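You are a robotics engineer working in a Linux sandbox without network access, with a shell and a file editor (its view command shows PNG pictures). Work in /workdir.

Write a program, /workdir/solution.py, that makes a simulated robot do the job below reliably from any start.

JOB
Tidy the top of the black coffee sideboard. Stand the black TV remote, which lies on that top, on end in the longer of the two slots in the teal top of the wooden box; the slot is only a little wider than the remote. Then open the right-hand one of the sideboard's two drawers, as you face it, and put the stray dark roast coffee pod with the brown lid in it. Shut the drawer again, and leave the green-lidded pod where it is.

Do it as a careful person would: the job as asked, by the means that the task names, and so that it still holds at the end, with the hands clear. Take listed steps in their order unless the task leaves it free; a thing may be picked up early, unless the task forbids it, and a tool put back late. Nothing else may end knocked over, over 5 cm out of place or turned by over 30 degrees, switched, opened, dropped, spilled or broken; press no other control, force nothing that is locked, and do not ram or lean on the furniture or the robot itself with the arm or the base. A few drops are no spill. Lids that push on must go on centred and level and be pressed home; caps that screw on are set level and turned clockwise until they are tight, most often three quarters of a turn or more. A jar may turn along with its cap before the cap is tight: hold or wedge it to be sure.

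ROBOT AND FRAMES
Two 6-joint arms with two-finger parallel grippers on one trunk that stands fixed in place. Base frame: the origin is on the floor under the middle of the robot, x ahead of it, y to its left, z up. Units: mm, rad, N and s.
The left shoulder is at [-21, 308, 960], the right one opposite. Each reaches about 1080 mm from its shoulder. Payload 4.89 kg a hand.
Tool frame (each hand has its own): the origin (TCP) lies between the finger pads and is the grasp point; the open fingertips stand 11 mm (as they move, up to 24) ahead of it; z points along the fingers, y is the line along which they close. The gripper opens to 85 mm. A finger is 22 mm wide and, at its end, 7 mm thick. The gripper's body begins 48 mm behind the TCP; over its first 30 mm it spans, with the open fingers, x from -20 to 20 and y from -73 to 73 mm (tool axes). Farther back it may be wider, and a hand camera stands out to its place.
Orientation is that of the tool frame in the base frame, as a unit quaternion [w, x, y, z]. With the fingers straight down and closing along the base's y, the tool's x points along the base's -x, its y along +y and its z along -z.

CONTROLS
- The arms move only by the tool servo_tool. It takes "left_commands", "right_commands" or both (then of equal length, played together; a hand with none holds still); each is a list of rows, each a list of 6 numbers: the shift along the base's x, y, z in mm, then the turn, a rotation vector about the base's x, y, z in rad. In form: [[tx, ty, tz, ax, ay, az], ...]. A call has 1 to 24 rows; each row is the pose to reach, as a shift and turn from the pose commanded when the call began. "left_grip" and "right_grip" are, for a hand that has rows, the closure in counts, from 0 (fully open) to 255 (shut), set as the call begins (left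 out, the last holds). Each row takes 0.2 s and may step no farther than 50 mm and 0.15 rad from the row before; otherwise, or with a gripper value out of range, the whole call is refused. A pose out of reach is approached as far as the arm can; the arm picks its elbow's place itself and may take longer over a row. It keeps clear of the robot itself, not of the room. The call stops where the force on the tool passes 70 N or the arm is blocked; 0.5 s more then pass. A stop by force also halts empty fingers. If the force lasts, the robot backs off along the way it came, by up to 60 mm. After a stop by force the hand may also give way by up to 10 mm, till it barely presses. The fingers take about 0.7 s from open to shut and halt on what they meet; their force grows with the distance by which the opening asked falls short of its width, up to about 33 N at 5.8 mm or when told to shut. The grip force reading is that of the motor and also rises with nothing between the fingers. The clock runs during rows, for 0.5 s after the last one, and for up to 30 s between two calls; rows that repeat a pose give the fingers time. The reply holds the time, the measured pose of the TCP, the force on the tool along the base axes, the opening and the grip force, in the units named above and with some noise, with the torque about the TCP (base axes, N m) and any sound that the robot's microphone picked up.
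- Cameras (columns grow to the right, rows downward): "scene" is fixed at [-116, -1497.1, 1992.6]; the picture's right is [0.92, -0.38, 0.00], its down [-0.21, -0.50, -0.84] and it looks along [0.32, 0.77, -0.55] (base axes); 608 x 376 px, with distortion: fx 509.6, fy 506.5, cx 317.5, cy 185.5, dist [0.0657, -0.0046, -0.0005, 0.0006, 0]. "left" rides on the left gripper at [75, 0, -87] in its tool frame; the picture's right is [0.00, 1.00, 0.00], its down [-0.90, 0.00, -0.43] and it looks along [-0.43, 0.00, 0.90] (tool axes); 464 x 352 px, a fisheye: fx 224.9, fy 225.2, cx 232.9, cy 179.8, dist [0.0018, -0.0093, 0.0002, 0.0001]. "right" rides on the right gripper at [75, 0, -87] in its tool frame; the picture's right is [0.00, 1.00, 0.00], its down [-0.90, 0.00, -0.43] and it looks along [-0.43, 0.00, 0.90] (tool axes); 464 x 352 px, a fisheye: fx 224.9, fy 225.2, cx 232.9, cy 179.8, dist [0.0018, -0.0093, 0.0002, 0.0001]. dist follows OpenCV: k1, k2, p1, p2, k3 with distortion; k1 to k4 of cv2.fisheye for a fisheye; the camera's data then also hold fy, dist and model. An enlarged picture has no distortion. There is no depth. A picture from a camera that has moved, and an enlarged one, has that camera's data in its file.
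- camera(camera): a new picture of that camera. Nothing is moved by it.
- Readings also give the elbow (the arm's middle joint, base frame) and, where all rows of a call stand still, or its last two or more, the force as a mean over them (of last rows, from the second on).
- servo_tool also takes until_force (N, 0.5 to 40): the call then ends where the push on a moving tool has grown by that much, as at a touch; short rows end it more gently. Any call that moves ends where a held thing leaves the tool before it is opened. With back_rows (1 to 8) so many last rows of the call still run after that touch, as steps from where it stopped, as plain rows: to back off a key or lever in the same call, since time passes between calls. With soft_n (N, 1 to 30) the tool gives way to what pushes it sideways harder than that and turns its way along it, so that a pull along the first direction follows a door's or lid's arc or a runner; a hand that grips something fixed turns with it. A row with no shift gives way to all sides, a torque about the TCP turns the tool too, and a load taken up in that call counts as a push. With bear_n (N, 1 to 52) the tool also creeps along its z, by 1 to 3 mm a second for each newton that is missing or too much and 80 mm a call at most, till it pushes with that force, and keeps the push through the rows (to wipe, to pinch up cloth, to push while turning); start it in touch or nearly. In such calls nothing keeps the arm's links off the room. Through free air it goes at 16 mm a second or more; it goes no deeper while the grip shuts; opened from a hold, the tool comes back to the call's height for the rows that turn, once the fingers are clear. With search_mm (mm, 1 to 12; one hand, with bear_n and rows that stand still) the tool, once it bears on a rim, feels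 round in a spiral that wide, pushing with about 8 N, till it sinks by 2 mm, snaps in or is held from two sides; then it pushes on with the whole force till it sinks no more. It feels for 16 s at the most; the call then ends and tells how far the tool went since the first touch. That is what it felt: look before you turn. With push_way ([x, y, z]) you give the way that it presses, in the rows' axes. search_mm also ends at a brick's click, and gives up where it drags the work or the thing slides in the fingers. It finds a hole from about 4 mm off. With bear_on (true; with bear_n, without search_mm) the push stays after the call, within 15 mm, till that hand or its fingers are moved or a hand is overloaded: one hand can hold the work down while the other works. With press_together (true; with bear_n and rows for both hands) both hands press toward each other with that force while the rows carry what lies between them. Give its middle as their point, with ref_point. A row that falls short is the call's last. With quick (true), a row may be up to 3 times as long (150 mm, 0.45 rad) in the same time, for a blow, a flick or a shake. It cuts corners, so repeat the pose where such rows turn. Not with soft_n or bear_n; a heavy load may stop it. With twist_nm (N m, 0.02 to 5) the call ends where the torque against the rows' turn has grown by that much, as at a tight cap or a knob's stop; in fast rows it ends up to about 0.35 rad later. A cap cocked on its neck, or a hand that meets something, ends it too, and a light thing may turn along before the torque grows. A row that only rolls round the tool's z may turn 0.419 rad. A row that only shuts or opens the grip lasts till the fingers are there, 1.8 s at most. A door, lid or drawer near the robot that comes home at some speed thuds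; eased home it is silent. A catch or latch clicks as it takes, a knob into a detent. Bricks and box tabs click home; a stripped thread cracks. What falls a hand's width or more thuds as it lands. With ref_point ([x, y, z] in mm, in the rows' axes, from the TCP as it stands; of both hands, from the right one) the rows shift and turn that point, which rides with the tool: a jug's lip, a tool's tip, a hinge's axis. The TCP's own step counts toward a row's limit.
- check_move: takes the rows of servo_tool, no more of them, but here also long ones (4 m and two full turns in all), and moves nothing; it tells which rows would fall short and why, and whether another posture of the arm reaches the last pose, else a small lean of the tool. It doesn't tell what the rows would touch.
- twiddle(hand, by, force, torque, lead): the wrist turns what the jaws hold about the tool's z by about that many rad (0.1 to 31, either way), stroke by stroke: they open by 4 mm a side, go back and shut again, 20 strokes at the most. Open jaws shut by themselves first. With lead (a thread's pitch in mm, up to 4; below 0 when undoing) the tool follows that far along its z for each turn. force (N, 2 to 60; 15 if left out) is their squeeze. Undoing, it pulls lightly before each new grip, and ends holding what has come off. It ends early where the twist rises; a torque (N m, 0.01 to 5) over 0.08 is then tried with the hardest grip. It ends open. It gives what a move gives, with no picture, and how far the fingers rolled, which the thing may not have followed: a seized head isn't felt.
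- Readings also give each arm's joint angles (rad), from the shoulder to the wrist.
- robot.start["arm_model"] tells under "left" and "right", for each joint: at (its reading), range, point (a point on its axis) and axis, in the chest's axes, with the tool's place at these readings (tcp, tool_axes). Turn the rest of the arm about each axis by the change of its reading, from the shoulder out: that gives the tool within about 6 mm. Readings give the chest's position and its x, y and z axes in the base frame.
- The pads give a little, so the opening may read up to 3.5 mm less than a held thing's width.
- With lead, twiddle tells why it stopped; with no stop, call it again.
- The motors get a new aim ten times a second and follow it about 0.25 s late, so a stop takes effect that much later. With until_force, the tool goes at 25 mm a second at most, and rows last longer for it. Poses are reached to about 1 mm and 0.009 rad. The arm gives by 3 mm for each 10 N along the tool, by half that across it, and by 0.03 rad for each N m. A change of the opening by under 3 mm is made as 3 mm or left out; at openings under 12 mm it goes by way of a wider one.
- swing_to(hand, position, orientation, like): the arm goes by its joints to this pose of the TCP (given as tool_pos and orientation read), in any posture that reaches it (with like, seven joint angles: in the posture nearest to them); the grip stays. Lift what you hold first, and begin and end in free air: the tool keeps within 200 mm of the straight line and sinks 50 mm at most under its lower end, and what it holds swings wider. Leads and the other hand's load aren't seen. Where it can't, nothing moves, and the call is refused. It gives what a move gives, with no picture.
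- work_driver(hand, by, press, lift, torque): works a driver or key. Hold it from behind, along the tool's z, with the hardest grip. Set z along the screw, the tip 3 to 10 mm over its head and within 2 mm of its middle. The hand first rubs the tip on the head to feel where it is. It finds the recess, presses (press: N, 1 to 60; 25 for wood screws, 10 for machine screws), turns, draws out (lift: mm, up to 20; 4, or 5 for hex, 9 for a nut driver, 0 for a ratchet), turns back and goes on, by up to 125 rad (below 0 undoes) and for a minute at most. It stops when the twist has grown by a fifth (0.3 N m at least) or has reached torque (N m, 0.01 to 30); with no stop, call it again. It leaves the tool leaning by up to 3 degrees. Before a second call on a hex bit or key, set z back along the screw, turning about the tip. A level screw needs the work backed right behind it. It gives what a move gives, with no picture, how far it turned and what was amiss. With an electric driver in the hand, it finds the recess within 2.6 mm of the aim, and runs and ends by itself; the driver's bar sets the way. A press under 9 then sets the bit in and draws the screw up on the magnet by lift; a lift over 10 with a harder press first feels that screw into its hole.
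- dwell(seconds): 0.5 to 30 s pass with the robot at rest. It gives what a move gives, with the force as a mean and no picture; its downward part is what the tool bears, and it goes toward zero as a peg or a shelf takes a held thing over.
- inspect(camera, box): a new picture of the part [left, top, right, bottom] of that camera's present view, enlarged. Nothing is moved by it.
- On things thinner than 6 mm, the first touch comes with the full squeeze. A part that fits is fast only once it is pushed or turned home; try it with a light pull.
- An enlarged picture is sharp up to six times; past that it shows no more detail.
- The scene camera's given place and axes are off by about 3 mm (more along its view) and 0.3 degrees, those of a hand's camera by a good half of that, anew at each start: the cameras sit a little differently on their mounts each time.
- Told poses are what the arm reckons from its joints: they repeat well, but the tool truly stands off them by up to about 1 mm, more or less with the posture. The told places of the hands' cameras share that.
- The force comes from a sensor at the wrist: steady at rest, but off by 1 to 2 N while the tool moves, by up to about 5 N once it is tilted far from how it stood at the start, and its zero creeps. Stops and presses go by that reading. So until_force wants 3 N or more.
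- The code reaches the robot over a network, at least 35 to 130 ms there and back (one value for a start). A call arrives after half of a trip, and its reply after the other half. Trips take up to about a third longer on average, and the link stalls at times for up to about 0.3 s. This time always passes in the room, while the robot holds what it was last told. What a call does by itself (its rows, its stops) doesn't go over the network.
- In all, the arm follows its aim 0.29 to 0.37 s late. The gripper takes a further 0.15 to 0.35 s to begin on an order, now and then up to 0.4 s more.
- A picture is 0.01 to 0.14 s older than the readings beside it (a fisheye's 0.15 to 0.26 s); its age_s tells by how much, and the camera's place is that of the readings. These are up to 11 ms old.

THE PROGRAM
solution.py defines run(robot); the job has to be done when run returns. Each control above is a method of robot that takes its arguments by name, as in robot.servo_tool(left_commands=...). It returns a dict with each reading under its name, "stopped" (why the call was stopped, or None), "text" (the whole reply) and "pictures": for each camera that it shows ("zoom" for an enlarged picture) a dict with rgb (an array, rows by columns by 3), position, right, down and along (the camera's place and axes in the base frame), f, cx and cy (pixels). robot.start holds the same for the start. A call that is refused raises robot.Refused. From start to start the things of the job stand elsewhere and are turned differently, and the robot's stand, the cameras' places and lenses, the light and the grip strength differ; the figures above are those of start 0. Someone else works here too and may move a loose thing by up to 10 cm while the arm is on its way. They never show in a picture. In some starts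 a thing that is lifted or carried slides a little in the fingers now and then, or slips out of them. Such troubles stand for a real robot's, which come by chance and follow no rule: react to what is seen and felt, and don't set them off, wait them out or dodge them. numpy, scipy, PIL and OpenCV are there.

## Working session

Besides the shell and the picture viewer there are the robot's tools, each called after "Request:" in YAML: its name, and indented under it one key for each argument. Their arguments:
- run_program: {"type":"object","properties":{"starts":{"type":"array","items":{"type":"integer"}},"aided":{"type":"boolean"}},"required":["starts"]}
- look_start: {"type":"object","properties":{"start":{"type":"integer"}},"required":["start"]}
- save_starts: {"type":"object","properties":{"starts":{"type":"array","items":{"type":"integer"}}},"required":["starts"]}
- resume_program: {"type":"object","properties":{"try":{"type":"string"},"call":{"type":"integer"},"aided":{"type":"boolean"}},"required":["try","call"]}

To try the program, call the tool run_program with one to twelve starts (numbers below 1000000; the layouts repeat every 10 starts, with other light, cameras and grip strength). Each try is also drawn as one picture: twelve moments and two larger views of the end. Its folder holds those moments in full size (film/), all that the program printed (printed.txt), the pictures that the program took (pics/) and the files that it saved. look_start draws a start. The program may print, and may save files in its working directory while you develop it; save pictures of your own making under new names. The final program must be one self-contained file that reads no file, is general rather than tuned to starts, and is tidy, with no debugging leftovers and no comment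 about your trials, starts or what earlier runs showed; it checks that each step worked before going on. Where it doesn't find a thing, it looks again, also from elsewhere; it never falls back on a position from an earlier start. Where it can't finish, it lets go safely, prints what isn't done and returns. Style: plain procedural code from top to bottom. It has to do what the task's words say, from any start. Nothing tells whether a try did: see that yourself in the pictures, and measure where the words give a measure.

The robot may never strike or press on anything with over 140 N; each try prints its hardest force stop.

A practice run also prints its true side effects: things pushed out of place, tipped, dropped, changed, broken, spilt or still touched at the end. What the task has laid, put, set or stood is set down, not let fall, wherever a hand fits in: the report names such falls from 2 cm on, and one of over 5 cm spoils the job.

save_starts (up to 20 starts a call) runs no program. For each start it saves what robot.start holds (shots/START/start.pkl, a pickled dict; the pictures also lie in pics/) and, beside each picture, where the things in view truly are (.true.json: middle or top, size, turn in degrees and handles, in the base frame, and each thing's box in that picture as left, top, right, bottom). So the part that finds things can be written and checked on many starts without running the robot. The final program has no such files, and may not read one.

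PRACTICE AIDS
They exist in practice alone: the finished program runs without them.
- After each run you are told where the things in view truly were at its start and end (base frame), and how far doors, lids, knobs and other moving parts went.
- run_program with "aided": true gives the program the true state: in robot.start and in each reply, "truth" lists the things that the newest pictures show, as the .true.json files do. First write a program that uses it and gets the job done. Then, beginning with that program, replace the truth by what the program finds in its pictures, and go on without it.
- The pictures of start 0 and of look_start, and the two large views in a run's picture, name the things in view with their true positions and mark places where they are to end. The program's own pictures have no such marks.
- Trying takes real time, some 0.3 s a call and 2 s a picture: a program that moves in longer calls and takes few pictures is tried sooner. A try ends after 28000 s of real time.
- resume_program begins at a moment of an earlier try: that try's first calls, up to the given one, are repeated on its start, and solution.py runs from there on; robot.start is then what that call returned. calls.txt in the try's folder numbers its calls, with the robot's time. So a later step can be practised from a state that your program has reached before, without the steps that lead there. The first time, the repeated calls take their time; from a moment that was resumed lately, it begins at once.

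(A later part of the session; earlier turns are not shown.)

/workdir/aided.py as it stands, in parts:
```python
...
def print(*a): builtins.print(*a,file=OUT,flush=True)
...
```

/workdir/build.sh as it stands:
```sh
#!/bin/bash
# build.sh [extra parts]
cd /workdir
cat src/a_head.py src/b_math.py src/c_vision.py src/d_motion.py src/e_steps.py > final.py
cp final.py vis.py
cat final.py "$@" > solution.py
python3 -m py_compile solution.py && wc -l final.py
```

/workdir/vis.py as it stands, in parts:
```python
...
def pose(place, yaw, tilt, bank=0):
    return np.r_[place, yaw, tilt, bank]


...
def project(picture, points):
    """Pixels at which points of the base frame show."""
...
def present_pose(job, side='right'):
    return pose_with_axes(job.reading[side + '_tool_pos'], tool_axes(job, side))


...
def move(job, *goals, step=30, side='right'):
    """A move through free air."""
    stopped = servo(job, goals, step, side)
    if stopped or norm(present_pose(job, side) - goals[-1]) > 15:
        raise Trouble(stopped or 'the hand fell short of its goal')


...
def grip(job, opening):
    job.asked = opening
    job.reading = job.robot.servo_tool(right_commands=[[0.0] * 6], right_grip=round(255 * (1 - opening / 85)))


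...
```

Request:
run_program:
  starts: [50,51,52,53,54,55,56,57,58,59]

```text
start 50: the program ran to its end; ended at 179 s after 125 calls; force stops 0; side effects: none; picture: runs/036_start50/film.png
truly, at the start (base frame, mm): tv remote middle [861.0, -319.0, 928.0], turned -23.0 degrees; coffee pod drawer middle [645.0, -120.0, 802.0], slid to 0.0 (shut 0.0, open 288.0); dark roast coffee pod middle [534.0, -159.0, 941.0], turned -82.0 degrees; brew button middle [588.0, 15.0, 1114.0], slid to -0.0 (shut 0.0, open 2.0); cup size dial middle [575.0, -72.0, 1137.0], turned to 0.0 degrees (shut 0.0, open 100.0); brewer lid middle [683.0, -30.0, 1200.0], turned to -0.0 degrees (shut 0.0, open 80.0); pod coffee brewer middle [710.0, 32.0, 1050.0], turned -90.0 degrees; brewer water tank middle [765.0, 115.0, 1042.0], turned -90.0 degrees; frother button middle [570.0, 310.0, 941.0], slid to -0.0 (shut 0.0, open 2.0); milk frother base middle [630.0, 310.0, 943.0], turned -90.0 degrees; shape sorter middle [630.0, -310.0, 958.0], turned 90.0 degrees
truly, at the end (base frame, mm): tv remote middle [634.0, -262.0, 1012.0], turned 91.0 degrees; coffee pod drawer middle [645.0, -120.0, 802.0], slid to -0.0 (shut 0.0, open 288.0); dark roast coffee pod middle [534.0, -159.0, 941.0], turned -82.0 degrees; volume down button middle [624.0, -262.0, 1027.0], slid to -0.0 (shut 0.0, open 2.0); cup size dial middle [575.0, -72.0, 1137.0], turned to 0.0 degrees (shut 0.0, open 100.0); brew button middle [588.0, 15.0, 1114.0], slid to -0.0 (shut 0.0, open 2.0); volume up button middle [624.0, -262.0, 997.0], slid to -0.0 (shut 0.0, open 2.0); shape sorter middle [630.0, -310.0, 958.0], turned 90.0 degrees; frother button middle [570.0, 310.0, 941.0],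 slid to -0.0 (shut 0.0, open 2.0); brewer lid middle [683.0, -30.0, 1200.0], turned to -0.0 degrees (shut 0.0, open 80.0); milk frother base middle [630.0, 310.0, 943.0], turned -90.0 degrees; brewer water tank middle [765.0, 115.0, 1042.0], turned -90.0 degrees; decaf coffee pod middle [570.0, 470.0, 941.0], turned -90.0 degrees; pod coffee brewer middle [710.0, 32.0, 1050.0], turned -90.0 degrees
truly, parts that move: coffee pod drawer slides from 0 (shut) to 288 (open) mm: 0 at the start, 0 to 85.6 on the way, -0 at the end; brew button slides from 0 (shut) to 2 (open) mm: -0 at the start, -0 to -0 on the way, -0 at the end; cup size dial turns from 0 (shut) to 100 (open) degrees: 0 at the start, 0 to 0 on the way, 0 at the end; brewer lid turns from 0 (shut) to 80 (open) degrees: -0 at the start, -0 to -0 on the way, -0 at the end; frother button slides from 0 (shut) to 2 (open) mm: -0 at the start, -0 to -0 on the way, -0 at the end; volume down button slides from 0 (shut) to 2 (open) mm: -0 at the start, -0 to -0 on the way, -0 at the end; volume up button slides from 0 (shut) to 2 (open) mm: -0 at the start, -0 to -0 on the way, -0 at the end; remote power button slides from 0 (shut) to 2 (open) mm: -0 at the start, -0 to -0 on the way, -0 at the end
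Stopped: the drawer did not come out far enough. Not done: open the right-hand drawer; stand the pod in the drawer

start 51: the program ran to its end; ended at 236 s after 169 calls; force stops 0; side effects: none; picture: runs/036_start51/film.png
truly, at the start (base frame, mm): tv remote middle [820.0, -315.0, 928.0], turned -132.0 degrees; coffee pod drawer middle [645.0, -120.0, 802.0], slid to 0.0 (shut 0.0, open 288.0); dark roast coffee pod middle [550.0, -157.0, 941.0], turned 59.0 degrees; brew button middle [588.0, 15.0, 1114.0], slid to -0.0 (shut 0.0, open 2.0); cup size dial middle [575.0, -72.0, 1137.0], turned to 0.0 degrees (shut 0.0, open 100.0); brewer lid middle [683.0, -30.0, 1200.0], turned to -0.0 degrees (shut 0.0, open 80.0); shape sorter middle [630.0, -310.0, 958.0], turned 90.0 degrees; pod coffee brewer middle [710.0, 32.0, 1050.0], turned -90.0 degrees; brewer water tank middle [765.0, 115.0, 1042.0], turned -90.0 degrees; frother button middle [570.0, 310.0, 941.0], slid to -0.0 (shut 0.0, open 2.0); milk frother base middle [630.0, 310.0, 943.0], turned -90.0 degrees; volume down button middle [809.0, -305.0, 938.0], slid to -0.0 (shut 0.0, open 2.0); volume up button middle [831.0, -325.0, 938.0], slid to -0.0 (shut 0.0, open 2.0); remote power button middle [861.0, -352.0, 938.0], slid to -0.0 (shut 0.0, open 2.0)
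truly, at the end (base frame, mm): tv remote middle [628.0, -264.0, 1012.0], turned -90.0 degrees; coffee pod drawer middle [645.0, -120.0, 802.0], slid to 0.0 (shut 0.0, open 288.0); dark roast coffee pod middle [573.0, -89.0, 792.0], turned 119.0 degrees; remote power button middle [619.0, -264.0, 1067.0], slid to -0.0 (shut 0.0, open 2.0); volume up button middle [619.0, -264.0, 1027.0], slid to -0.0 (shut 0.0, open 2.0); volume down button middle [619.0, -264.0, 997.0], slid to -0.0 (shut 0.0, open 2.0); brew button middle [588.0, 15.0, 1114.0], slid to -0.0 (shut 0.0, open 2.0); shape sorter middle [630.0, -310.0, 958.0], turned 90.0 degrees; frother button middle [570.0, 310.0, 941.0], slid to -0.0 (shut 0.0, open 2.0); brewer lid middle [683.0, -30.0, 1200.0], turned to -0.0 degrees (shut 0.0, open 80.0); milk frother base middle [630.0, 310.0, 943.0], turned -90.0 degrees; brewer water tank middle [765.0, 115.0, 1042.0], turned -90.0 degrees; decaf coffee pod middle [570.0, 470.0, 941.0], turned -90.0 degrees; pod coffee brewer middle [710.0, 32.0, 1050.0], turned -90.0 degrees
truly, parts that move: coffee pod drawer slides from 0 (shut) to 288 (open) mm: 0 at the start, 0 to 200.1 on the way, 0 at the end; brew button slides from 0 (shut) to 2 (open) mm: -0 at the start, -0 to -0 on the way, -0 at the end; cup size dial turns from 0 (shut) to 100 (open) degrees: 0 at the start, 0 to 0 on the way, 0 at the end; brewer lid turns from 0 (shut) to 80 (open) degrees: -0 at the start, -0 to -0 on the way, -0 at the end; frother button slides from 0 (shut) to 2 (open) mm: -0 at the start, -0 to -0 on the way, -0 at the end; volume down button slides from 0 (shut) to 2 (open) mm: -0 at the start, -0 to -0 on the way, -0 at the end; volume up button slides from 0 (shut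) to 2 (open) mm: -0 at the start, -0 to -0 on the way, -0 at the end; remote power button slides from 0 (shut) to 2 (open) mm: -0 at the start, -0 to -0 on the way, -0 at the end

start 52: the program ran to its end; ended at 179 s after 106 calls; force stops 0; side effects: none; picture: runs/036_start52/film.png
truly, at the start (base frame, mm): tv remote middle [848.0, -202.0, 928.0], turned 109.0 degrees; long sorter hole top [630.0, -261.0, 926.0], turned 90.0 degrees; coffee pod drawer middle [645.0, -120.0, 802.0], slid to 0.0 (shut 0.0, open 288.0); dark roast coffee pod middle [547.0, -162.0, 941.0], turned 154.0 degrees; cup size dial middle [575.0, -72.0, 1137.0], turned to 0.0 degrees (shut 0.0, open 100.0); brew button middle [588.0, 15.0, 1114.0], slid to -0.0 (shut 0.0, open 2.0); brewer lid middle [683.0, -30.0, 1200.0], turned to -0.0 degrees (shut 0.0, open 80.0); shape sorter middle [630.0, -310.0, 958.0], turned 90.0 degrees; pod coffee brewer middle [710.0, 32.0, 1050.0], turned -90.0 degrees; brewer water tank middle [765.0, 115.0, 1042.0], turned -90.0 degrees; frother button middle [570.0, 310.0, 941.0], slid to -0.0 (shut 0.0, open 2.0)
truly, at the end (base frame, mm): tv remote middle [629.0, -263.0, 1012.0], turned -90.0 degrees; long sorter hole top [630.0, -261.0, 926.0], turned 90.0 degrees; coffee pod drawer middle [645.0, -120.0, 802.0], slid to 0.0 (shut 0.0, open 288.0); dark roast coffee pod middle [575.0, -88.0, 792.0], turned -144.0 degrees; remote power button middle [620.0, -263.0, 1067.0], slid to -0.0 (shut 0.0, open 2.0); volume up button middle [620.0, -263.0, 1027.0], slid to -0.0 (shut 0.0, open 2.0); cup size dial middle [575.0, -72.0, 1137.0], turned to 0.0 degrees (shut 0.0, open 100.0); brew button middle [588.0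, 15.0, 1114.0], slid to -0.0 (shut 0.0, open 2.0); volume down button middle [620.0, -263.0, 997.0], slid to -0.0 (shut 0.0, open 2.0); shape sorter middle [630.0, -310.0, 958.0], turned 90.0 degrees; frother button middle [570.0, 310.0, 941.0], slid to -0.0 (shut 0.0, open 2.0); brewer lid middle [683.0, -30.0, 1200.0], turned to -0.0 degrees (shut 0.0, open 80.0); milk frother base middle [630.0, 310.0, 943.0], turned -90.0 degrees; brewer water tank middle [765.0, 115.0, 1042.0], turned -90.0 degrees; decaf coffee pod middle [570.0, 470.0, 941.0], turned -90.0 degrees; pod coffee brewer middle [710.0, 32.0, 1050.0], turned -90.0 degrees
truly, parts that move: coffee pod drawer slides from 0 (shut) to 288 (open) mm: 0 at the start, 0 to 200.6 on the way, 0 at the end; cup size dial turns from 0 (shut) to 100 (open) degrees: 0 at the start, 0 to 0 on the way, 0 at the end; brew button slides from 0 (shut) to 2 (open) mm: -0 at the start, -0 to -0 on the way, -0 at the end; brewer lid turns from 0 (shut) to 80 (open) degrees: -0 at the start, -0 to -0 on the way, -0 at the end; frother button slides from 0 (shut) to 2 (open) mm: -0 at the start, -0 to -0 on the way, -0 at the end; remote power button slides from 0 (shut) to 2 (open) mm: -0 at the start, -0 to -0 on the way, -0 at the end; volume up button slides from 0 (shut) to 2 (open) mm: -0 at the start, -0 to -0 on the way, -0 at the end; volume down button slides from 0 (shut) to 2 (open) mm: -0 at the start, -0 to -0 on the way, -0 at the end

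start 53: the program ran to its end; ended at 176 s after 124 calls; force stops 0; side effects: none; picture: runs/036_start53/film.png
truly, at the start (base frame, mm): tv remote middle [831.0, -317.0, 928.0], turned -176.0 degrees; coffee pod drawer middle [645.0, -120.0, 802.0], slid to 0.0 (shut 0.0, open 288.0); dark roast coffee pod middle [550.0, -200.0, 941.0], turned -90.0 degrees; brew button middle [588.0, 15.0, 1114.0], slid to -0.0 (shut 0.0, open 2.0); cup size dial middle [575.0, -72.0, 1137.0], turned to 0.0 degrees (shut 0.0, open 100.0); brewer lid middle [683.0, -30.0, 1200.0], turned to -0.0 degrees (shut 0.0, open 80.0); shape sorter middle [630.0, -310.0, 958.0], turned 90.0 degrees; pod coffee brewer middle [710.0, 32.0, 1050.0], turned -90.0 degrees; brewer water tank middle [765.0, 115.0, 1042.0], turned -90.0 degrees; frother button middle [570.0, 310.0, 941.0], slid to -0.0 (shut 0.0, open 2.0)
truly, at the end (base frame, mm): tv remote middle [628.0, -263.0, 1012.0], turned -89.0 degrees; coffee pod drawer middle [645.0, -120.0, 802.0], slid to 0.0 (shut 0.0, open 288.0); dark roast coffee pod middle [550.0, -200.0, 941.0], turned -90.0 degrees; remote power button middle [618.0, -263.0, 1067.0], slid to -0.0 (shut 0.0, open 2.0); volume up button middle [618.0, -263.0, 1027.0], slid to -0.0 (shut 0.0, open 2.0); cup size dial middle [575.0, -72.0, 1137.0], turned to 0.0 degrees (shut 0.0, open 100.0); volume down button middle [618.0, -263.0, 997.0], slid to -0.0 (shut 0.0, open 2.0); brew button middle [588.0, 15.0, 1114.0], slid to -0.0 (shut 0.0, open 2.0); shape sorter middle [630.0, -310.0, 958.0], turned 90.0 degrees; frother button middle [570.0, 310.0, 941.0], slid to -0.0 (shut 0.0, open 2.0); brewer lid middle [683.0, -30.0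, 1200.0], turned to -0.0 degrees (shut 0.0, open 80.0); milk frother base middle [630.0, 310.0, 943.0], turned -90.0 degrees; brewer water tank middle [765.0, 115.0, 1042.0], turned -90.0 degrees; decaf coffee pod middle [570.0, 470.0, 941.0], turned -90.0 degrees; pod coffee brewer middle [710.0, 32.0, 1050.0], turned -90.0 degrees
truly, parts that move: coffee pod drawer slides from 0 (shut) to 288 (open) mm: 0 at the start, 0 to 70.2 on the way, 0 at the end; brew button slides from 0 (shut) to 2 (open) mm: -0 at the start, -0 to -0 on the way, -0 at the end; cup size dial turns from 0 (shut) to 100 (open) degrees: 0 at the start, 0 to 0 on the way, 0 at the end; brewer lid turns from 0 (shut) to 80 (open) degrees: -0 at the start, -0 to -0 on the way, -0 at the end; frother button slides from 0 (shut) to 2 (open) mm: -0 at the start, -0 to -0 on the way, -0 at the end; volume down button slides from 0 (shut) to 2 (open) mm: -0 at the start, -0 to -0 on the way, -0 at the end; volume up button slides from 0 (shut) to 2 (open) mm: -0 at the start, -0 to -0 on the way, -0 at the end; remote power button slides from 0 (shut) to 2 (open) mm: -0 at the start, -0 to -0 on the way, -0 at the end
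Stopped: the drawer did not come out far enough. Not done: open the right-hand drawer; stand the pod in the drawer

start 54: the program ran to its end; ended at 182 s after 107 calls; force stops 0; side effects: none; picture: runs/036_start54/film.png
truly, at the start (base frame, mm): tv remote middle [804.0, -231.0, 928.0], turned 133.0 degrees; coffee pod drawer middle [645.0, -120.0, 802.0], slid to 0.0 (shut 0.0, open 288.0); dark roast coffee pod middle [565.0, -161.0, 941.0], turned 59.0 degrees; brew button middle [588.0, 15.0, 1114.0], slid to -0.0 (shut 0.0, open 2.0); cup size dial middle [575.0, -72.0, 1137.0], turned to 0.0 degrees (shut 0.0, open 100.0); brewer lid middle [683.0, -30.0, 1200.0], turned to -0.0 degrees (shut 0.0, open 80.0); shape sorter middle [630.0, -310.0, 958.0], turned 90.0 degrees; pod coffee brewer middle [710.0, 32.0, 1050.0], turned -90.0 degrees; brewer water tank middle [765.0, 115.0, 1042.0], turned -90.0 degrees; frother button middle [570.0, 310.0, 941.0], slid to -0.0 (shut 0.0, open 2.0); milk frother base middle [630.0, 310.0, 943.0], turned -90.0 degrees; remote power button middle [764.0, -268.0, 938.0], slid to -0.0 (shut 0.0, open 2.0); volume up button middle [793.0, -241.0, 938.0], slid to -0.0 (shut 0.0, open 2.0)
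truly, at the end (base frame, mm): tv remote middle [627.0, -262.0, 1012.0], turned -90.0 degrees; coffee pod drawer middle [645.0, -120.0, 802.0], slid to 0.0 (shut 0.0, open 288.0); dark roast coffee pod middle [574.0, -89.0, 792.0], turned 143.0 degrees; remote power button middle [617.0, -262.0, 1067.0], slid to -0.0 (shut 0.0, open 2.0); volume up button middle [617.0, -262.0, 1027.0], slid to -0.0 (shut 0.0, open 2.0); cup size dial middle [575.0, -72.0, 1137.0], turned to 0.0 degrees (shut 0.0, open 100.0); volume down button middle [617.0, -262.0, 997.0], slid to -0.0 (shut 0.0, open 2.0); brew button middle [588.0, 15.0, 1114.0], slid to -0.0 (shut 0.0, open 2.0); shape sorter middle [630.0, -310.0, 958.0], turned 90.0 degrees; frother button middle [570.0, 310.0, 941.0], slid to -0.0 (shut 0.0, open 2.0); brewer lid middle [683.0, -30.0, 1200.0], turned to -0.0 degrees (shut 0.0, open 80.0); milk frother base middle [630.0, 310.0, 943.0], turned -90.0 degrees; brewer water tank middle [765.0, 115.0, 1042.0], turned -90.0 degrees; decaf coffee pod middle [570.0, 470.0, 941.0], turned -90.0 degrees; pod coffee brewer middle [710.0, 32.0, 1050.0], turned -90.0 degrees
truly, parts that move: coffee pod drawer slides from 0 (shut) to 288 (open) mm: 0 at the start, 0 to 201.2 on the way, 0 at the end; brew button slides from 0 (shut) to 2 (open) mm: -0 at the start, -0 to -0 on the way, -0 at the end; cup size dial turns from 0 (shut) to 100 (open) degrees: 0 at the start, 0 to 0 on the way, 0 at the end; brewer lid turns from 0 (shut) to 80 (open) degrees: -0 at the start, -0 to -0 on the way, -0 at the end; frother button slides from 0 (shut) to 2 (open) mm: -0 at the start, -0 to -0 on the way, -0 at the end; remote power button slides from 0 (shut) to 2 (open)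 mm: -0 at the start, -0 to -0 on the way, -0 at the end; volume up button slides from 0 (shut) to 2 (open) mm: -0 at the start, -0 to -0 on the way, -0 at the end; volume down button slides from 0 (shut) to 2 (open) mm: -0 at the start, -0 to -0 on the way, -0 at the end

start 55: the program ran to its end; ended at 243 s after 173 calls; force stops 0; side effects: none; picture: runs/036_start55/film.png
truly, at the start (base frame, mm): tv remote middle [799.0, -231.0, 928.0], turned 54.0 degrees; coffee pod drawer middle [645.0, -120.0, 802.0], slid to 0.0 (shut 0.0, open 288.0); dark roast coffee pod middle [550.0, -200.0, 941.0], turned -90.0 degrees; brew button middle [588.0, 15.0, 1114.0], slid to -0.0 (shut 0.0, open 2.0); cup size dial middle [575.0, -72.0, 1137.0], turned to 0.0 degrees (shut 0.0, open 100.0); brewer lid middle [683.0, -30.0, 1200.0], turned to -0.0 degrees (shut 0.0, open 80.0); pod coffee brewer middle [710.0, 32.0, 1050.0], turned -90.0 degrees; shape sorter middle [630.0, -310.0, 958.0], turned 90.0 degrees; brewer water tank middle [765.0, 115.0, 1042.0], turned -90.0 degrees; frother button middle [570.0, 310.0, 941.0], slid to -0.0 (shut 0.0, open 2.0); milk frother base middle [630.0, 310.0, 943.0], turned -90.0 degrees; remote power button middle [754.0, -199.0, 938.0], slid to -0.0 (shut 0.0, open 2.0); volume up button middle [787.0, -222.0, 938.0], slid to -0.0 (shut 0.0, open 2.0); volume down button middle [811.0, -240.0, 938.0], slid to -0.0 (shut 0.0, open 2.0)
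truly, at the end (base frame, mm): tv remote middle [630.0, -262.0, 1012.0], turned -91.0 degrees; coffee pod drawer middle [645.0, -120.0, 802.0], slid to 0.0 (shut 0.0, open 288.0); dark roast coffee pod middle [573.0, -90.0, 792.0], turned -34.0 degrees; remote power button middle [620.0, -262.0, 1067.0], slid to -0.0 (shut 0.0, open 2.0); volume up button middle [620.0, -262.0, 1027.0], slid to -0.0 (shut 0.0, open 2.0); cup size dial middle [575.0, -72.0, 1137.0], turned to 0.0 degrees (shut 0.0, open 100.0); brew button middle [588.0, 15.0, 1114.0], slid to -0.0 (shut 0.0, open 2.0); volume down button middle [620.0, -262.0, 997.0], slid to -0.0 (shut 0.0, open 2.0); shape sorter middle [630.0, -310.0, 958.0], turned 90.0 degrees; frother button middle [570.0, 310.0, 941.0], slid to -0.0 (shut 0.0, open 2.0); brewer lid middle [683.0, -30.0, 1200.0], turned to -0.0 degrees (shut 0.0, open 80.0); milk frother base middle [630.0, 310.0, 943.0], turned -90.0 degrees; brewer water tank middle [765.0, 115.0, 1042.0], turned -90.0 degrees; decaf coffee pod middle [570.0, 470.0, 941.0], turned -90.0 degrees; pod coffee brewer middle [710.0, 32.0, 1050.0], turned -90.0 degrees
truly, parts that move: coffee pod drawer slides from 0 (shut) to 288 (open) mm: 0 at the start, 0 to 204.2 on the way, 0 at the end; brew button slides from 0 (shut) to 2 (open) mm: -0 at the start, -0 to -0 on the way, -0 at the end; cup size dial turns from 0 (shut) to 100 (open) degrees: 0 at the start, 0 to 0 on the way, 0 at the end; brewer lid turns from 0 (shut) to 80 (open) degrees: -0 at the start, -0 to -0 on the way, -0 at the end; frother button slides from 0 (shut) to 2 (open) mm: -0 at the start, -0 to -0 on the way, -0 at the end; remote power button slides from 0 (shut) to 2 (open)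 mm: -0 at the start, -0 to -0 on the way, -0 at the end; volume up button slides from 0 (shut) to 2 (open) mm: -0 at the start, -0 to -0 on the way, -0 at the end; volume down button slides from 0 (shut) to 2 (open) mm: -0 at the start, -0 to -0 on the way, -0 at the end

start 56: the program ran to its end; ended at 175 s after 106 calls; force stops 0; side effects: none; picture: runs/036_start56/film.png
truly, at the start (base frame, mm): tv remote middle [823.0, -243.0, 928.0], turned -70.0 degrees; coffee pod drawer middle [645.0, -120.0, 802.0], slid to 0.0 (shut 0.0, open 288.0); dark roast coffee pod middle [572.0, -165.0, 941.0], turned -117.0 degrees; brew button middle [588.0, 15.0, 1114.0], slid to -0.0 (shut 0.0, open 2.0); cup size dial middle [575.0, -72.0, 1137.0], turned to 0.0 degrees (shut 0.0, open 100.0); brewer lid middle [683.0, -30.0, 1200.0], turned to -0.0 degrees (shut 0.0, open 80.0); shape sorter middle [630.0, -310.0, 958.0], turned 90.0 degrees; pod coffee brewer middle [710.0, 32.0, 1050.0], turned -90.0 degrees; brewer water tank middle [765.0, 115.0, 1042.0], turned -90.0 degrees; frother button middle [570.0, 310.0, 941.0], slid to -0.0 (shut 0.0, open 2.0); milk frother base middle [630.0, 310.0, 943.0], turned -90.0 degrees; volume down button middle [809.0, -248.0, 938.0], slid to -0.0 (shut 0.0, open 2.0); volume up button middle [837.0, -238.0, 938.0], slid to -0.0 (shut 0.0, open 2.0)
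truly, at the end (base frame, mm): tv remote middle [627.0, -264.0, 1012.0], turned -90.0 degrees; coffee pod drawer middle [645.0, -120.0, 802.0], slid to 0.0 (shut 0.0, open 288.0); dark roast coffee pod middle [575.0, -88.0, 792.0], turned -31.0 degrees; remote power button middle [617.0, -264.0, 1067.0], slid to -0.0 (shut 0.0, open 2.0); volume up button middle [617.0, -264.0, 1027.0], slid to -0.0 (shut 0.0, open 2.0); cup size dial middle [575.0, -72.0, 1137.0], turned to 0.0 degrees (shut 0.0, open 100.0); volume down button middle [617.0, -264.0, 997.0], slid to -0.0 (shut 0.0, open 2.0); brew button middle [588.0, 15.0, 1114.0], slid to -0.0 (shut 0.0, open 2.0); shape sorter middle [630.0, -310.0, 958.0], turned 90.0 degrees; frother button middle [570.0, 310.0, 941.0], slid to -0.0 (shut 0.0, open 2.0); brewer lid middle [683.0, -30.0, 1200.0], turned to -0.0 degrees (shut 0.0, open 80.0); milk frother base middle [630.0, 310.0, 943.0], turned -90.0 degrees; brewer water tank middle [765.0, 115.0, 1042.0], turned -90.0 degrees; decaf coffee pod middle [570.0, 470.0, 941.0], turned -90.0 degrees; pod coffee brewer middle [710.0, 32.0, 1050.0], turned -90.0 degrees
truly, parts that move: coffee pod drawer slides from 0 (shut) to 288 (open) mm: 0 at the start, 0 to 202.4 on the way, 0 at the end; brew button slides from 0 (shut) to 2 (open) mm: -0 at the start, -0 to -0 on the way, -0 at the end; cup size dial turns from 0 (shut) to 100 (open) degrees: 0 at the start, 0 to 0 on the way, 0 at the end; brewer lid turns from 0 (shut) to 80 (open) degrees: -0 at the start, -0 to -0 on the way, -0 at the end; frother button slides from 0 (shut) to 2 (open) mm: -0 at the start, -0 to -0 on the way, -0 at the end; volume down button slides from 0 (shut) to 2 (open) mm: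 -0 at the start, -0 to -0 on the way, -0 at the end; volume up button slides from 0 (shut) to 2 (open) mm: -0 at the start, -0 to -0 on the way, -0 at the end; remote power button slides from 0 (shut) to 2 (open) mm: -0 at the start, -0 to -0 on the way, -0 at the end

start 57: the program ran to its end; ended at 157 s after 106 calls; force stops 0; side effects: none; picture: runs/036_start57/film.png
truly, at the start (base frame, mm): tv remote middle [808.0, -303.0, 928.0], turned 27.0 degrees; coffee pod drawer middle [645.0, -120.0, 802.0], slid to 0.0 (shut 0.0, open 288.0); dark roast coffee pod middle [526.0, -173.0, 941.0], turned -89.0 degrees; brew button middle [588.0, 15.0, 1114.0], slid to -0.0 (shut 0.0, open 2.0); cup size dial middle [575.0, -72.0, 1137.0], turned to 0.0 degrees (shut 0.0, open 100.0); brewer lid middle [683.0, -30.0, 1200.0], turned to -0.0 degrees (shut 0.0, open 80.0); pod coffee brewer middle [710.0, 32.0, 1050.0], turned -90.0 degrees; shape sorter middle [630.0, -310.0, 958.0], turned 90.0 degrees; brewer water tank middle [765.0, 115.0, 1042.0], turned -90.0 degrees; frother button middle [570.0, 310.0, 941.0], slid to -0.0 (shut 0.0, open 2.0); milk frother base middle [630.0, 310.0, 943.0], turned -90.0 degrees
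truly, at the end (base frame, mm): tv remote middle [629.0, -261.0, 1012.0], turned -89.0 degrees; coffee pod drawer middle [645.0, -120.0, 802.0], slid to -0.0 (shut 0.0, open 288.0); dark roast coffee pod middle [577.0, -87.0, 792.0], turned -99.0 degrees; remote power button middle [619.0, -261.0, 1067.0], slid to -0.0 (shut 0.0, open 2.0); volume up button middle [619.0, -261.0, 1027.0], slid to -0.0 (shut 0.0, open 2.0); cup size dial middle [575.0, -72.0, 1137.0], turned to 0.0 degrees (shut 0.0, open 100.0); volume down button middle [619.0, -261.0, 997.0], slid to -0.0 (shut 0.0, open 2.0); brew button middle [588.0, 15.0, 1114.0], slid to -0.0 (shut 0.0, open 2.0); shape sorter middle [630.0, -310.0, 958.0], turned 90.0 degrees; frother button middle [570.0, 310.0, 941.0], slid to -0.0 (shut 0.0, open 2.0); brewer lid middle [683.0, -30.0, 1200.0], turned to -0.0 degrees (shut 0.0, open 80.0); milk frother base middle [630.0, 310.0, 943.0], turned -90.0 degrees; brewer water tank middle [765.0, 115.0, 1042.0], turned -90.0 degrees; decaf coffee pod middle [570.0, 470.0, 941.0], turned -90.0 degrees; pod coffee brewer middle [710.0, 32.0, 1050.0], turned -90.0 degrees
truly, parts that move: coffee pod drawer slides from 0 (shut) to 288 (open) mm: 0 at the start, 0 to 200.6 on the way, -0 at the end; brew button slides from 0 (shut) to 2 (open) mm: -0 at the start, -0 to -0 on the way, -0 at the end; cup size dial turns from 0 (shut) to 100 (open) degrees: 0 at the start, 0 to 0 on the way, 0 at the end; brewer lid turns from 0 (shut) to 80 (open) degrees: -0 at the start, -0 to -0 on the way, -0 at the end; frother button slides from 0 (shut) to 2 (open) mm: -0 at the start, -0 to -0 on the way, -0 at the end; remote power button slides from 0 (shut) to 2 (open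) mm: -0 at the start, -0 to -0 on the way, -0 at the end; volume up button slides from 0 (shut) to 2 (open) mm: -0 at the start, -0 to -0 on the way, -0 at the end; volume down button slides from 0 (shut) to 2 (open) mm: -0 at the start, -0 to -0 on the way, -0 at the end

start 58: the program ran to its end; ended at 179 s after 107 calls; force stops 0; side effects: none; picture: runs/036_start58/film.png
truly, at the start (base frame, mm): tv remote middle [845.0, -256.0, 928.0], turned 60.0 degrees; long sorter hole top [630.0, -261.0, 926.0], turned 90.0 degrees; coffee pod drawer middle [645.0, -120.0, 802.0], slid to 0.0 (shut 0.0, open 288.0); dark roast coffee pod middle [579.0, -150.0, 941.0], turned 95.0 degrees; brew button middle [588.0, 15.0, 1114.0], slid to -0.0 (shut 0.0, open 2.0); cup size dial middle [575.0, -72.0, 1137.0], turned to 0.0 degrees (shut 0.0, open 100.0); brewer lid middle [683.0, -30.0, 1200.0], turned to -0.0 degrees (shut 0.0, open 80.0); shape sorter middle [630.0, -310.0, 958.0], turned 90.0 degrees; pod coffee brewer middle [710.0, 32.0, 1050.0], turned -90.0 degrees; brewer water tank middle [765.0, 115.0, 1042.0], turned -90.0 degrees; frother button middle [570.0, 310.0, 941.0], slid to -0.0 (shut 0.0, open 2.0)
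truly, at the end (base frame, mm): tv remote middle [629.0, -262.0, 1012.0], turned -90.0 degrees; long sorter hole top [630.0, -261.0, 926.0], turned 90.0 degrees; coffee pod drawer middle [645.0, -120.0, 802.0], slid to -0.0 (shut 0.0, open 288.0); dark roast coffee pod middle [583.0, -87.0, 792.0], turned 180.0 degrees; remote power button middle [620.0, -261.0, 1067.0], slid to -0.0 (shut 0.0, open 2.0); volume up button middle [620.0, -261.0, 1027.0], slid to -0.0 (shut 0.0, open 2.0); cup size dial middle [575.0, -72.0, 1137.0], turned to 0.0 degrees (shut 0.0, open 100.0); brew button middle [588.0, 15.0, 1114.0], slid to -0.0 (shut 0.0, open 2.0); volume down button middle [620.0, -261.0, 997.0], slid to -0.0 (shut 0.0, open 2.0); shape sorter middle [630.0, -310.0, 958.0], turned 90.0 degrees; frother button middle [570.0, 310.0, 941.0], slid to -0.0 (shut 0.0, open 2.0); brewer lid middle [683.0, -30.0, 1200.0], turned to -0.0 degrees (shut 0.0, open 80.0); milk frother base middle [630.0, 310.0, 943.0], turned -90.0 degrees; brewer water tank middle [765.0, 115.0, 1042.0], turned -90.0 degrees; decaf coffee pod middle [570.0, 470.0, 941.0], turned -90.0 degrees; pod coffee brewer middle [710.0, 32.0, 1050.0], turned -90.0 degrees
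truly, parts that move: coffee pod drawer slides from 0 (shut) to 288 (open) mm: 0 at the start, 0 to 199 on the way, -0 at the end; brew button slides from 0 (shut) to 2 (open) mm: -0 at the start, -0 to -0 on the way, -0 at the end; cup size dial turns from 0 (shut) to 100 (open) degrees: 0 at the start, 0 to 0 on the way, 0 at the end; brewer lid turns from 0 (shut) to 80 (open) degrees: -0 at the start, -0 to -0 on the way, -0 at the end; frother button slides from 0 (shut) to 2 (open) mm: -0 at the start, -0 to -0 on the way, -0 at the end; remote power button slides from 0 (shut) to 2 (open) mm: -0 at the start, -0 to -0 on the way, -0 at the end; volume up button slides from 0 (shut) to 2 (open) mm: -0 at the start, -0 to -0 on the way, -0 at the end; volume down button slides from 0 (shut) to 2 (open) mm: -0 at the start, -0 to -0 on the way, -0 at the end

start 59: the program ran to its end; ended at 158 s after 105 calls; force stops 0; side effects: none; picture: runs/036_start59/film.png
truly, at the start (base frame, mm): tv remote middle [824.0, -239.0, 928.0], turned -12.0 degrees; coffee pod drawer middle [645.0, -120.0, 802.0], slid to 0.0 (shut 0.0, open 288.0); dark roast coffee pod middle [535.0, -159.0, 941.0], turned 43.0 degrees; cup size dial middle [575.0, -72.0, 1137.0], turned to 0.0 degrees (shut 0.0, open 100.0); brew button middle [588.0, 15.0, 1114.0], slid to -0.0 (shut 0.0, open 2.0); shape sorter middle [630.0, -310.0, 958.0], turned 90.0 degrees; brewer lid middle [683.0, -30.0, 1200.0], turned to -0.0 degrees (shut 0.0, open 80.0); volume down button middle [821.0, -254.0, 938.0], slid to -0.0 (shut 0.0, open 2.0); volume up button middle [827.0, -224.0, 938.0], slid to -0.0 (shut 0.0, open 2.0); pod coffee brewer middle [710.0, 32.0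, 1050.0], turned -90.0 degrees; remote power button middle [835.0, -185.0, 938.0], slid to -0.0 (shut 0.0, open 2.0); pumpkin dish towel middle [771.0, -417.0, 755.0], its own corners [[661.0, -419.0, 578.0], [883.0, -422.0, 585.0], [880.0, -402.0, 697.0], [656.0, -412.0, 704.0]], 6% lying open; brewer water tank middle [765.0, 115.0, 1042.0], turned -90.0 degrees
truly, at the end (base frame, mm): tv remote middle [628.0, -262.0, 1012.0], turned -90.0 degrees; coffee pod drawer middle [645.0, -120.0, 802.0], slid to 0.0 (shut 0.0, open 288.0); dark roast coffee pod middle [574.0, -87.0, 792.0], turned 33.0 degrees; remote power button middle [618.0, -262.0, 1067.0], slid to -0.0 (shut 0.0, open 2.0); volume up button middle [618.0, -262.0, 1027.0], slid to -0.0 (shut 0.0, open 2.0); cup size dial middle [575.0, -72.0, 1137.0], turned to 0.0 degrees (shut 0.0, open 100.0); volume down button middle [618.0, -262.0, 997.0], slid to -0.0 (shut 0.0, open 2.0); brew button middle [588.0, 15.0, 1114.0], slid to -0.0 (shut 0.0, open 2.0); shape sorter middle [630.0, -310.0, 958.0], turned 90.0 degrees; frother button middle [570.0, 310.0, 941.0], slid to -0.0 (shut 0.0, open 2.0); brewer lid middle [683.0, -30.0, 1200.0], turned to -0.0 degrees (shut 0.0, open 80.0); milk frother base middle [630.0, 310.0, 943.0], turned -90.0 degrees; brewer water tank middle [765.0, 115.0, 1042.0], turned -90.0 degrees; decaf coffee pod middle [570.0, 470.0, 941.0], turned -90.0 degrees; pod coffee brewer middle [710.0, 32.0, 1050.0], turned -90.0 degrees
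truly, parts that move: coffee pod drawer slides from 0 (shut) to 288 (open) mm: 0 at the start, 0 to 201.2 on the way, 0 at the end; cup size dial turns from 0 (shut) to 100 (open) degrees: 0 at the start, 0 to 0 on the way, 0 at the end; brew button slides from 0 (shut) to 2 (open) mm: -0 at the start, -0 to -0 on the way, -0 at the end; brewer lid turns from 0 (shut) to 80 (open) degrees: -0 at the start, -0 to -0 on the way, -0 at the end; volume down button slides from 0 (shut) to 2 (open) mm: -0 at the start, -0 to -0 on the way, -0 at the end; volume up button slides from 0 (shut) to 2 (open) mm: -0 at the start, -0 to -0 on the way, -0 at the end; remote power button slides from 0 (shut) to 2 (open) mm: -0 at the start, -0 to -0 on the way, -0 at the end; frother button slides from 0 (shut) to 2 (open) mm: -0 at the start, -0 to -0 on the way, -0 at the end
```

```bash
cd /workdir && sed -n 52,110p runs/036_start50/calls.txt | paste - - - - ; ls runs/036_start50/pics | tail -30 | paste - - - - - -
```

```text
52 73.6 s dwell	53 73.7 s camera	54 75.2 s servo_tool	55 76.3 s dwell
56 76.4 s camera	57 77.5 s servo_tool	58 82.4 s servo_tool	59 83.5 s dwell
60 83.6 s camera	61 88.0 s servo_tool	62 89.8 s servo_tool	63 92.1 s servo_tool
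64 93.8 s servo_tool	65 95.3 s servo_tool	66 96.3 s servo_tool	67 97.3 s dwell
68 97.4 s camera	69 98.4 s servo_tool	70 99.5 s dwell	71 99.6 s camera
72 101.2 s dwell	73 102.2 s servo_tool	74 104.1 s servo_tool	75 105.0 s servo_tool
76 106.3 s servo_tool	77 107.4 s dwell	78 107.5 s camera	79 112.1 s servo_tool
80 113.8 s servo_tool	81 115.8 s servo_tool	82 117.7 s servo_tool	83 119.2 s servo_tool
84 120.2 s servo_tool	85 121.3 s dwell	86 121.4 s camera	87 122.3 s servo_tool
88 123.4 s dwell	89 123.5 s camera	90 125.2 s dwell	91 126.1 s servo_tool
92 128.0 s servo_tool	93 128.9 s servo_tool	94 130.2 s servo_tool	95 131.3 s dwell
96 131.4 s camera	97 135.9 s servo_tool	98 137.6 s servo_tool	99 139.6 s servo_tool
100 141.3 s servo_tool	101 142.8 s servo_tool	102 143.7 s servo_tool	103 144.8 s dwell
104 144.9 s camera	105 145.9 s servo_tool	106 147.0 s dwell	107 147.1 s camera
108 148.7 s dwell	109 149.7 s servo_tool	110 151.6 s servo_tool	
049_right.json	049_right.png	061_right.json	061_right.png	064_right.json	064_right.png
068_right.json	068_right.png	073_right.json	073_right.png	083_right.json	083_right.png
087_right.json	087_right.png	095_right.json	095_right.png	105_right.json	105_right.png
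108_right.json	108_right.png	116_right.json	116_right.png	126_right.json	126_right.png
129_right.json	129_right.png	137_right.json	137_right.png	149_right.json	149_right.png
```

View /workdir/runs/036_start50/film.png

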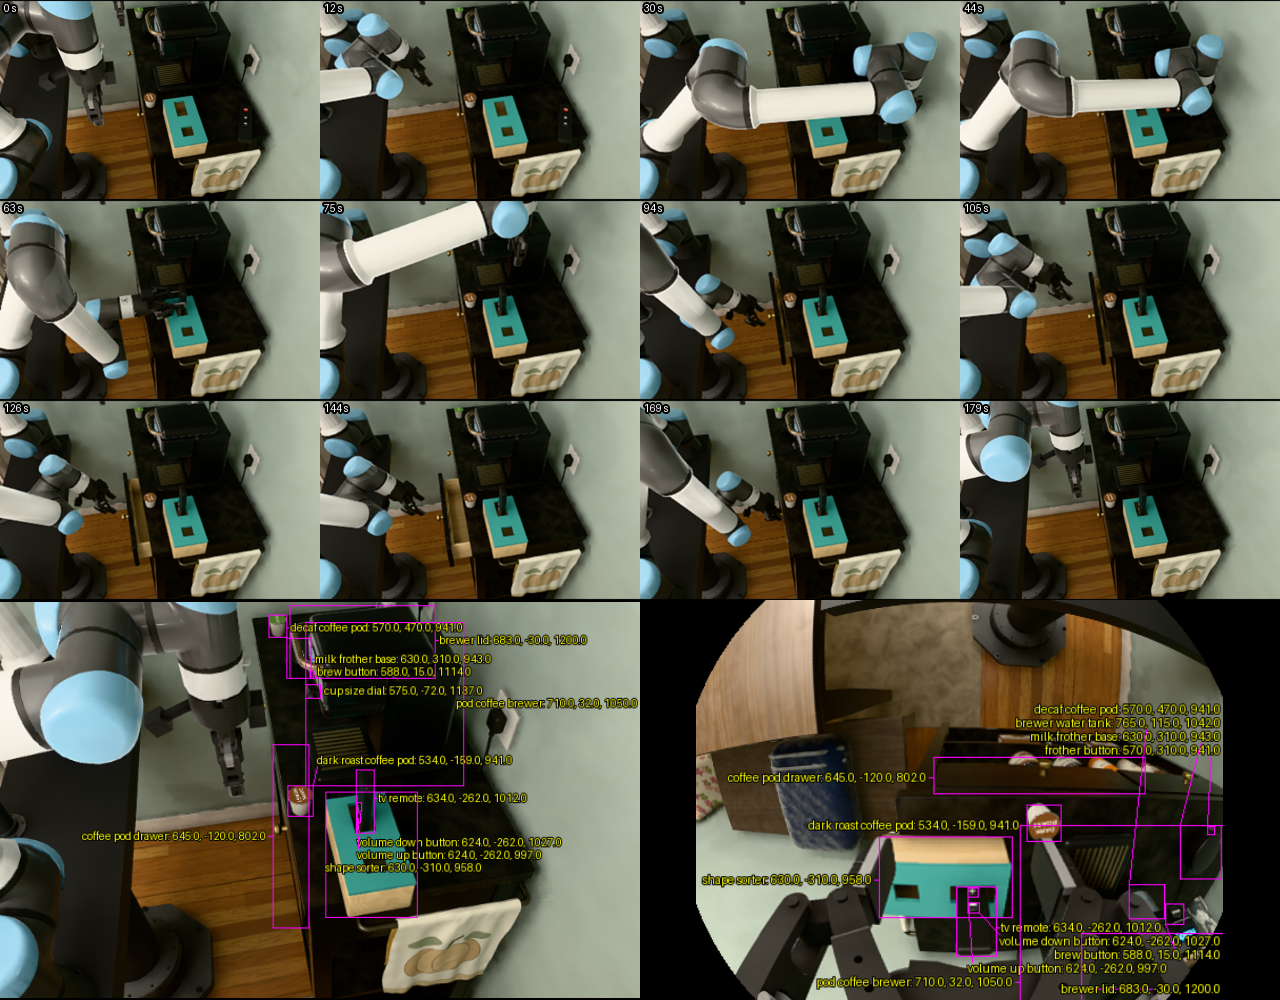

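```bash
cd /workdir && cat > src/y_tmp.py <<'EOF'


def run(robot):
    job = SimpleNamespace(robot=robot, reading=robot.start)
    def say():
        r = job.reading
        print(np.round(present_pose(job), 1).tolist(), 'F', r['right_force'], 'T', r['right_torque'], 'w', r['right_opening'], r['right_finger_force'], r['stopped'])
    say()
    pic = robot.inspect(camera='right', box=[130, 120, 340, 300])
    job.reading = robot.servo_tool(right_commands=[[-10.0 * n, 0, 0, 0, 0, 0] for n in range(1, 21)], soft_n=6)
    say()
    print(job.reading['text'][job.reading['text'].index('right_elbow'):][:900])
    pic = robot.inspect(camera='right', box=[130, 120, 340, 300])
EOF
./build.sh src/y_tmp.py
```

```text
1189 final.py
```

Request:
resume_program:
  try: "036_start50"
  call: 62

```text
start 50: the program ran to its end; ended at 92 s after 3 calls; force stops 0; side effects: none; picture: runs/037_start50/film.png
truly, at the start (base frame, mm): tv remote middle [861.0, -319.0, 928.0], turned -23.0 degrees; coffee pod drawer middle [645.0, -120.0, 802.0], slid to 0.0 (shut 0.0, open 288.0); dark roast coffee pod middle [534.0, -159.0, 941.0], turned -82.0 degrees; brew button middle [588.0, 15.0, 1114.0], slid to -0.0 (shut 0.0, open 2.0); cup size dial middle [575.0, -72.0, 1137.0], turned to 0.0 degrees (shut 0.0, open 100.0); brewer lid middle [683.0, -30.0, 1200.0], turned to -0.0 degrees (shut 0.0, open 80.0); pod coffee brewer middle [710.0, 32.0, 1050.0], turned -90.0 degrees; brewer water tank middle [765.0, 115.0, 1042.0], turned -90.0 degrees; frother button middle [570.0, 310.0, 941.0], slid to -0.0 (shut 0.0, open 2.0); milk frother base middle [630.0, 310.0, 943.0], turned -90.0 degrees; shape sorter middle [630.0, -310.0, 958.0], turned 90.0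 degrees
truly, at the end (base frame, mm): tv remote middle [634.0, -262.0, 1012.0], turned 91.0 degrees; coffee pod drawer middle [621.0, -120.0, 802.0], slid to 24.6 (shut 0.0, open 288.0); dark roast coffee pod middle [534.0, -159.0, 941.0], turned -82.0 degrees; brew button middle [588.0, 15.0, 1114.0], slid to -0.0 (shut 0.0, open 2.0); volume up button middle [624.0, -262.0, 997.0], slid to -0.0 (shut 0.0, open 2.0); shape sorter middle [630.0, -310.0, 958.0], turned 90.0 degrees; cup size dial middle [575.0, -72.0, 1137.0], turned to 0.0 degrees (shut 0.0, open 100.0); volume down button middle [624.0, -262.0, 1027.0], slid to -0.0 (shut 0.0, open 2.0); frother button middle [570.0, 310.0, 941.0], slid to -0.0 (shut 0.0, open 2.0); brewer lid middle [683.0, -30.0, 1200.0], turned to -0.0 degrees (shut 0.0, open 80.0); milk frother base middle [630.0, 310.0, 943.0], turned -90.0 degrees; cold brew can middle [600.0, -68.0, 505.0], turned -90.0 degrees; brewer water tank middle [765.0, 115.0, 1042.0], turned -90.0 degrees; pod coffee brewer middle [710.0, 32.0, 1050.0], turned -90.0 degrees; decaf coffee pod middle [570.0, 470.0, 941.0], turned -90.0 degrees; espresso can middle [601.0, 84.0, 505.0], turned -89.0 degrees
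truly, parts that move: coffee pod drawer slides from 0 (shut) to 288 (open) mm: 0 at the start, 0 to 24.6 on the way, 24.6 at the end; brew button slides from 0 (shut) to 2 (open) mm: -0 at the start, -0 to -0 on the way, -0 at the end; cup size dial turns from 0 (shut) to 100 (open) degrees: 0 at the start, 0 to 0 on the way, 0 at the end; brewer lid turns from 0 (shut) to 80 (open) degrees: -0 at the start, -0 to -0 on the way, -0 at the end; frother button slides from 0 (shut) to 2 (open) mm: -0 at the start, -0 to -0 on the way, -0 at the end; volume down button slides from 0 (shut) to 2 (open) mm: -0 at the start, -0 to -0 on the way, -0 at the end; volume up button slides from 0 (shut) to 2 (open) mm: -0 at the start, -0 to -0 on the way, -0 at the end; remote power button slides from 0 (shut) to 2 (open) mm: -0 at the start, -0 to -0 on the way, -0 at the end
[476.7, -120.2, 823.0, 0.0, 35.2, 0.1] F [1.0, -3.3, 0.8] T [0.16, 0.21, 0.01] w 29.7 22.0 None
[426.3, -119.7, 821.4, 0.0, 35.2, 0.1] F [0.7, 0.4, 0.8] T [-0.03, 0.18, 0.02] w 15.1 0.0 stopped in row 7 (right hand): the held thing left the tool; the commanded pose is now the measured one
right_elbow: [202.1, -322.8, 1349.0]
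right joints allow a turn about the tool's z of: [2.443, -3.491]
chest position: [0.0, -0.0, 960.1]
chest axes: [[1.0, -0.0001, 0.0], [0.0001, 1.0, 0.0001], [0.0, -0.0001, 1.0]]
stopped in row 7 (right hand): the held thing left the tool; the commanded pose is now the measured one
```

```bash
cd /workdir && ls runs/037_start50/pics | tail; grep -h "grip (15\|slide_drawer" runs/0[123]*_start*/out.txt | sed 's/off \[[^]]*\]//' | awk '/grip/{g=$4} /soft_n/{print g, $7,$8,$9}' | tr -d '[],)' | sort -n | awk '{printf "%s:%s  ", $1,$2} NR%10==0{print ""}'; python3 - <<'EOF'
import cv2,glob,numpy as np
f=sorted(glob.glob('/workdir/runs/037_start50/pics/*zoom*.png'))[-2:]
ims=[cv2.imread(x) for x in f]+[cv2.imread('/workdir/runs/036_start50/pics/073_right.png')]
h=400
cv2.imwrite('/workdir/pics/tmp18.png',np.hstack([cv2.resize(i,(i.shape[1]*h//i.shape[0],h)) for i in ims]))
EOF
```

```text
078_zoom.json
078_zoom.png
080_zoom.json
080_zoom.png
19.8:12.5  20.1:-8.1  20.9:-10.1  21.0:-14.0  21.1:13.3  21.3:13.1  21.4:-9.7  21.8:-16.0  22.0:-10.7  22.0:-10.7  
22.2:16.0  22.3:-10.5  22.3:14.8  23.2:-13.9  23.2:12.8  23.4:-15.5  23.7:-12.3  23.7:-15.3  23.7:15.7  23.8:16.8  
24.0:10.3  24.3:-17.0  26.5:-17.4  26.7:-17.0  26.7:-17.1  26.8:-17.3  26.9:15.5  27.1:-16.7  27.1:-17.1  27.4:-12.9  
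27.4:-13.1  27.8:14.2  29.6:16.5  29.8:-11.4  31.4:16.8  31.6:-11.1  31.6:-15.2  31.6:10.6  31.6:14.2  32.3:-12.2  
33.0:-9.8  33.0:10.2  33.9:-15.9  34.0:17.1  36.7:-14.4  36.8:14.7  38.2:16.0  38.5:-12.0  38.7:-11.5  38.7:-12.7  
38.7:11.3  38.8:10.2  38.9:-12.7  39.1:10.2  39.2:-19.5  39.5:10.5  42.5:-14.3  43.0:13.2  43.7:-13.1  43.7:10.7  
43.8:-13.4  44.1:12.4  
```

View /workdir/pics/tmp18.png

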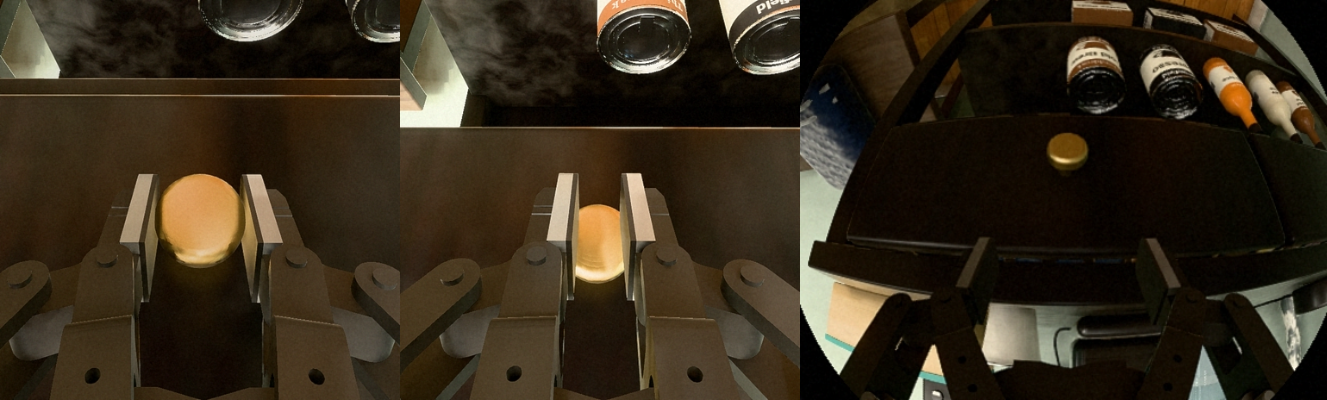

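```bash
cd /workdir && cat > src/y_tmp.py <<'EOF'


import pickle
def run(robot):
    job = SimpleNamespace(robot=robot, reading=robot.start, asked=15)
    def say():
        r = job.reading
        print(np.round(present_pose(job), 1).tolist(), 'F', r['right_force'], 'w', r['right_opening'], r['right_finger_force'], r['stopped'])
    for speed in (0.5, 1, 2, 4):
        job.reading = robot.servo_tool(right_commands=[[-speed * n, 0, 0, 0, 0, 0] for n in range(1, 13)])
        say()
    pics = []
    grip(job, 70)
    k = present_pose(job)[:3]
    move(job, pose(k + [-30, 0, 100], 0, 35), pose([k[0] - 30, k[1], 1000], 0, 0), pose([k[0] + 90, k[1], 965], 0, 0))
    job.reading = robot.dwell(seconds=1)
    p = robot.camera(camera='right')['pictures']['right']
    u, v = project(p, k + [15, 0, -7])
    pics.append(robot.inspect(camera='right', box=[int(u - 45), int(v - 35), int(u + 45), int(v + 35)])['pictures']['zoom'])
    pickle.dump((k, p, pics), open('knob.pkl', 'wb'))
EOF
./build.sh src/y_tmp.py
```

```text
1189 final.py
```

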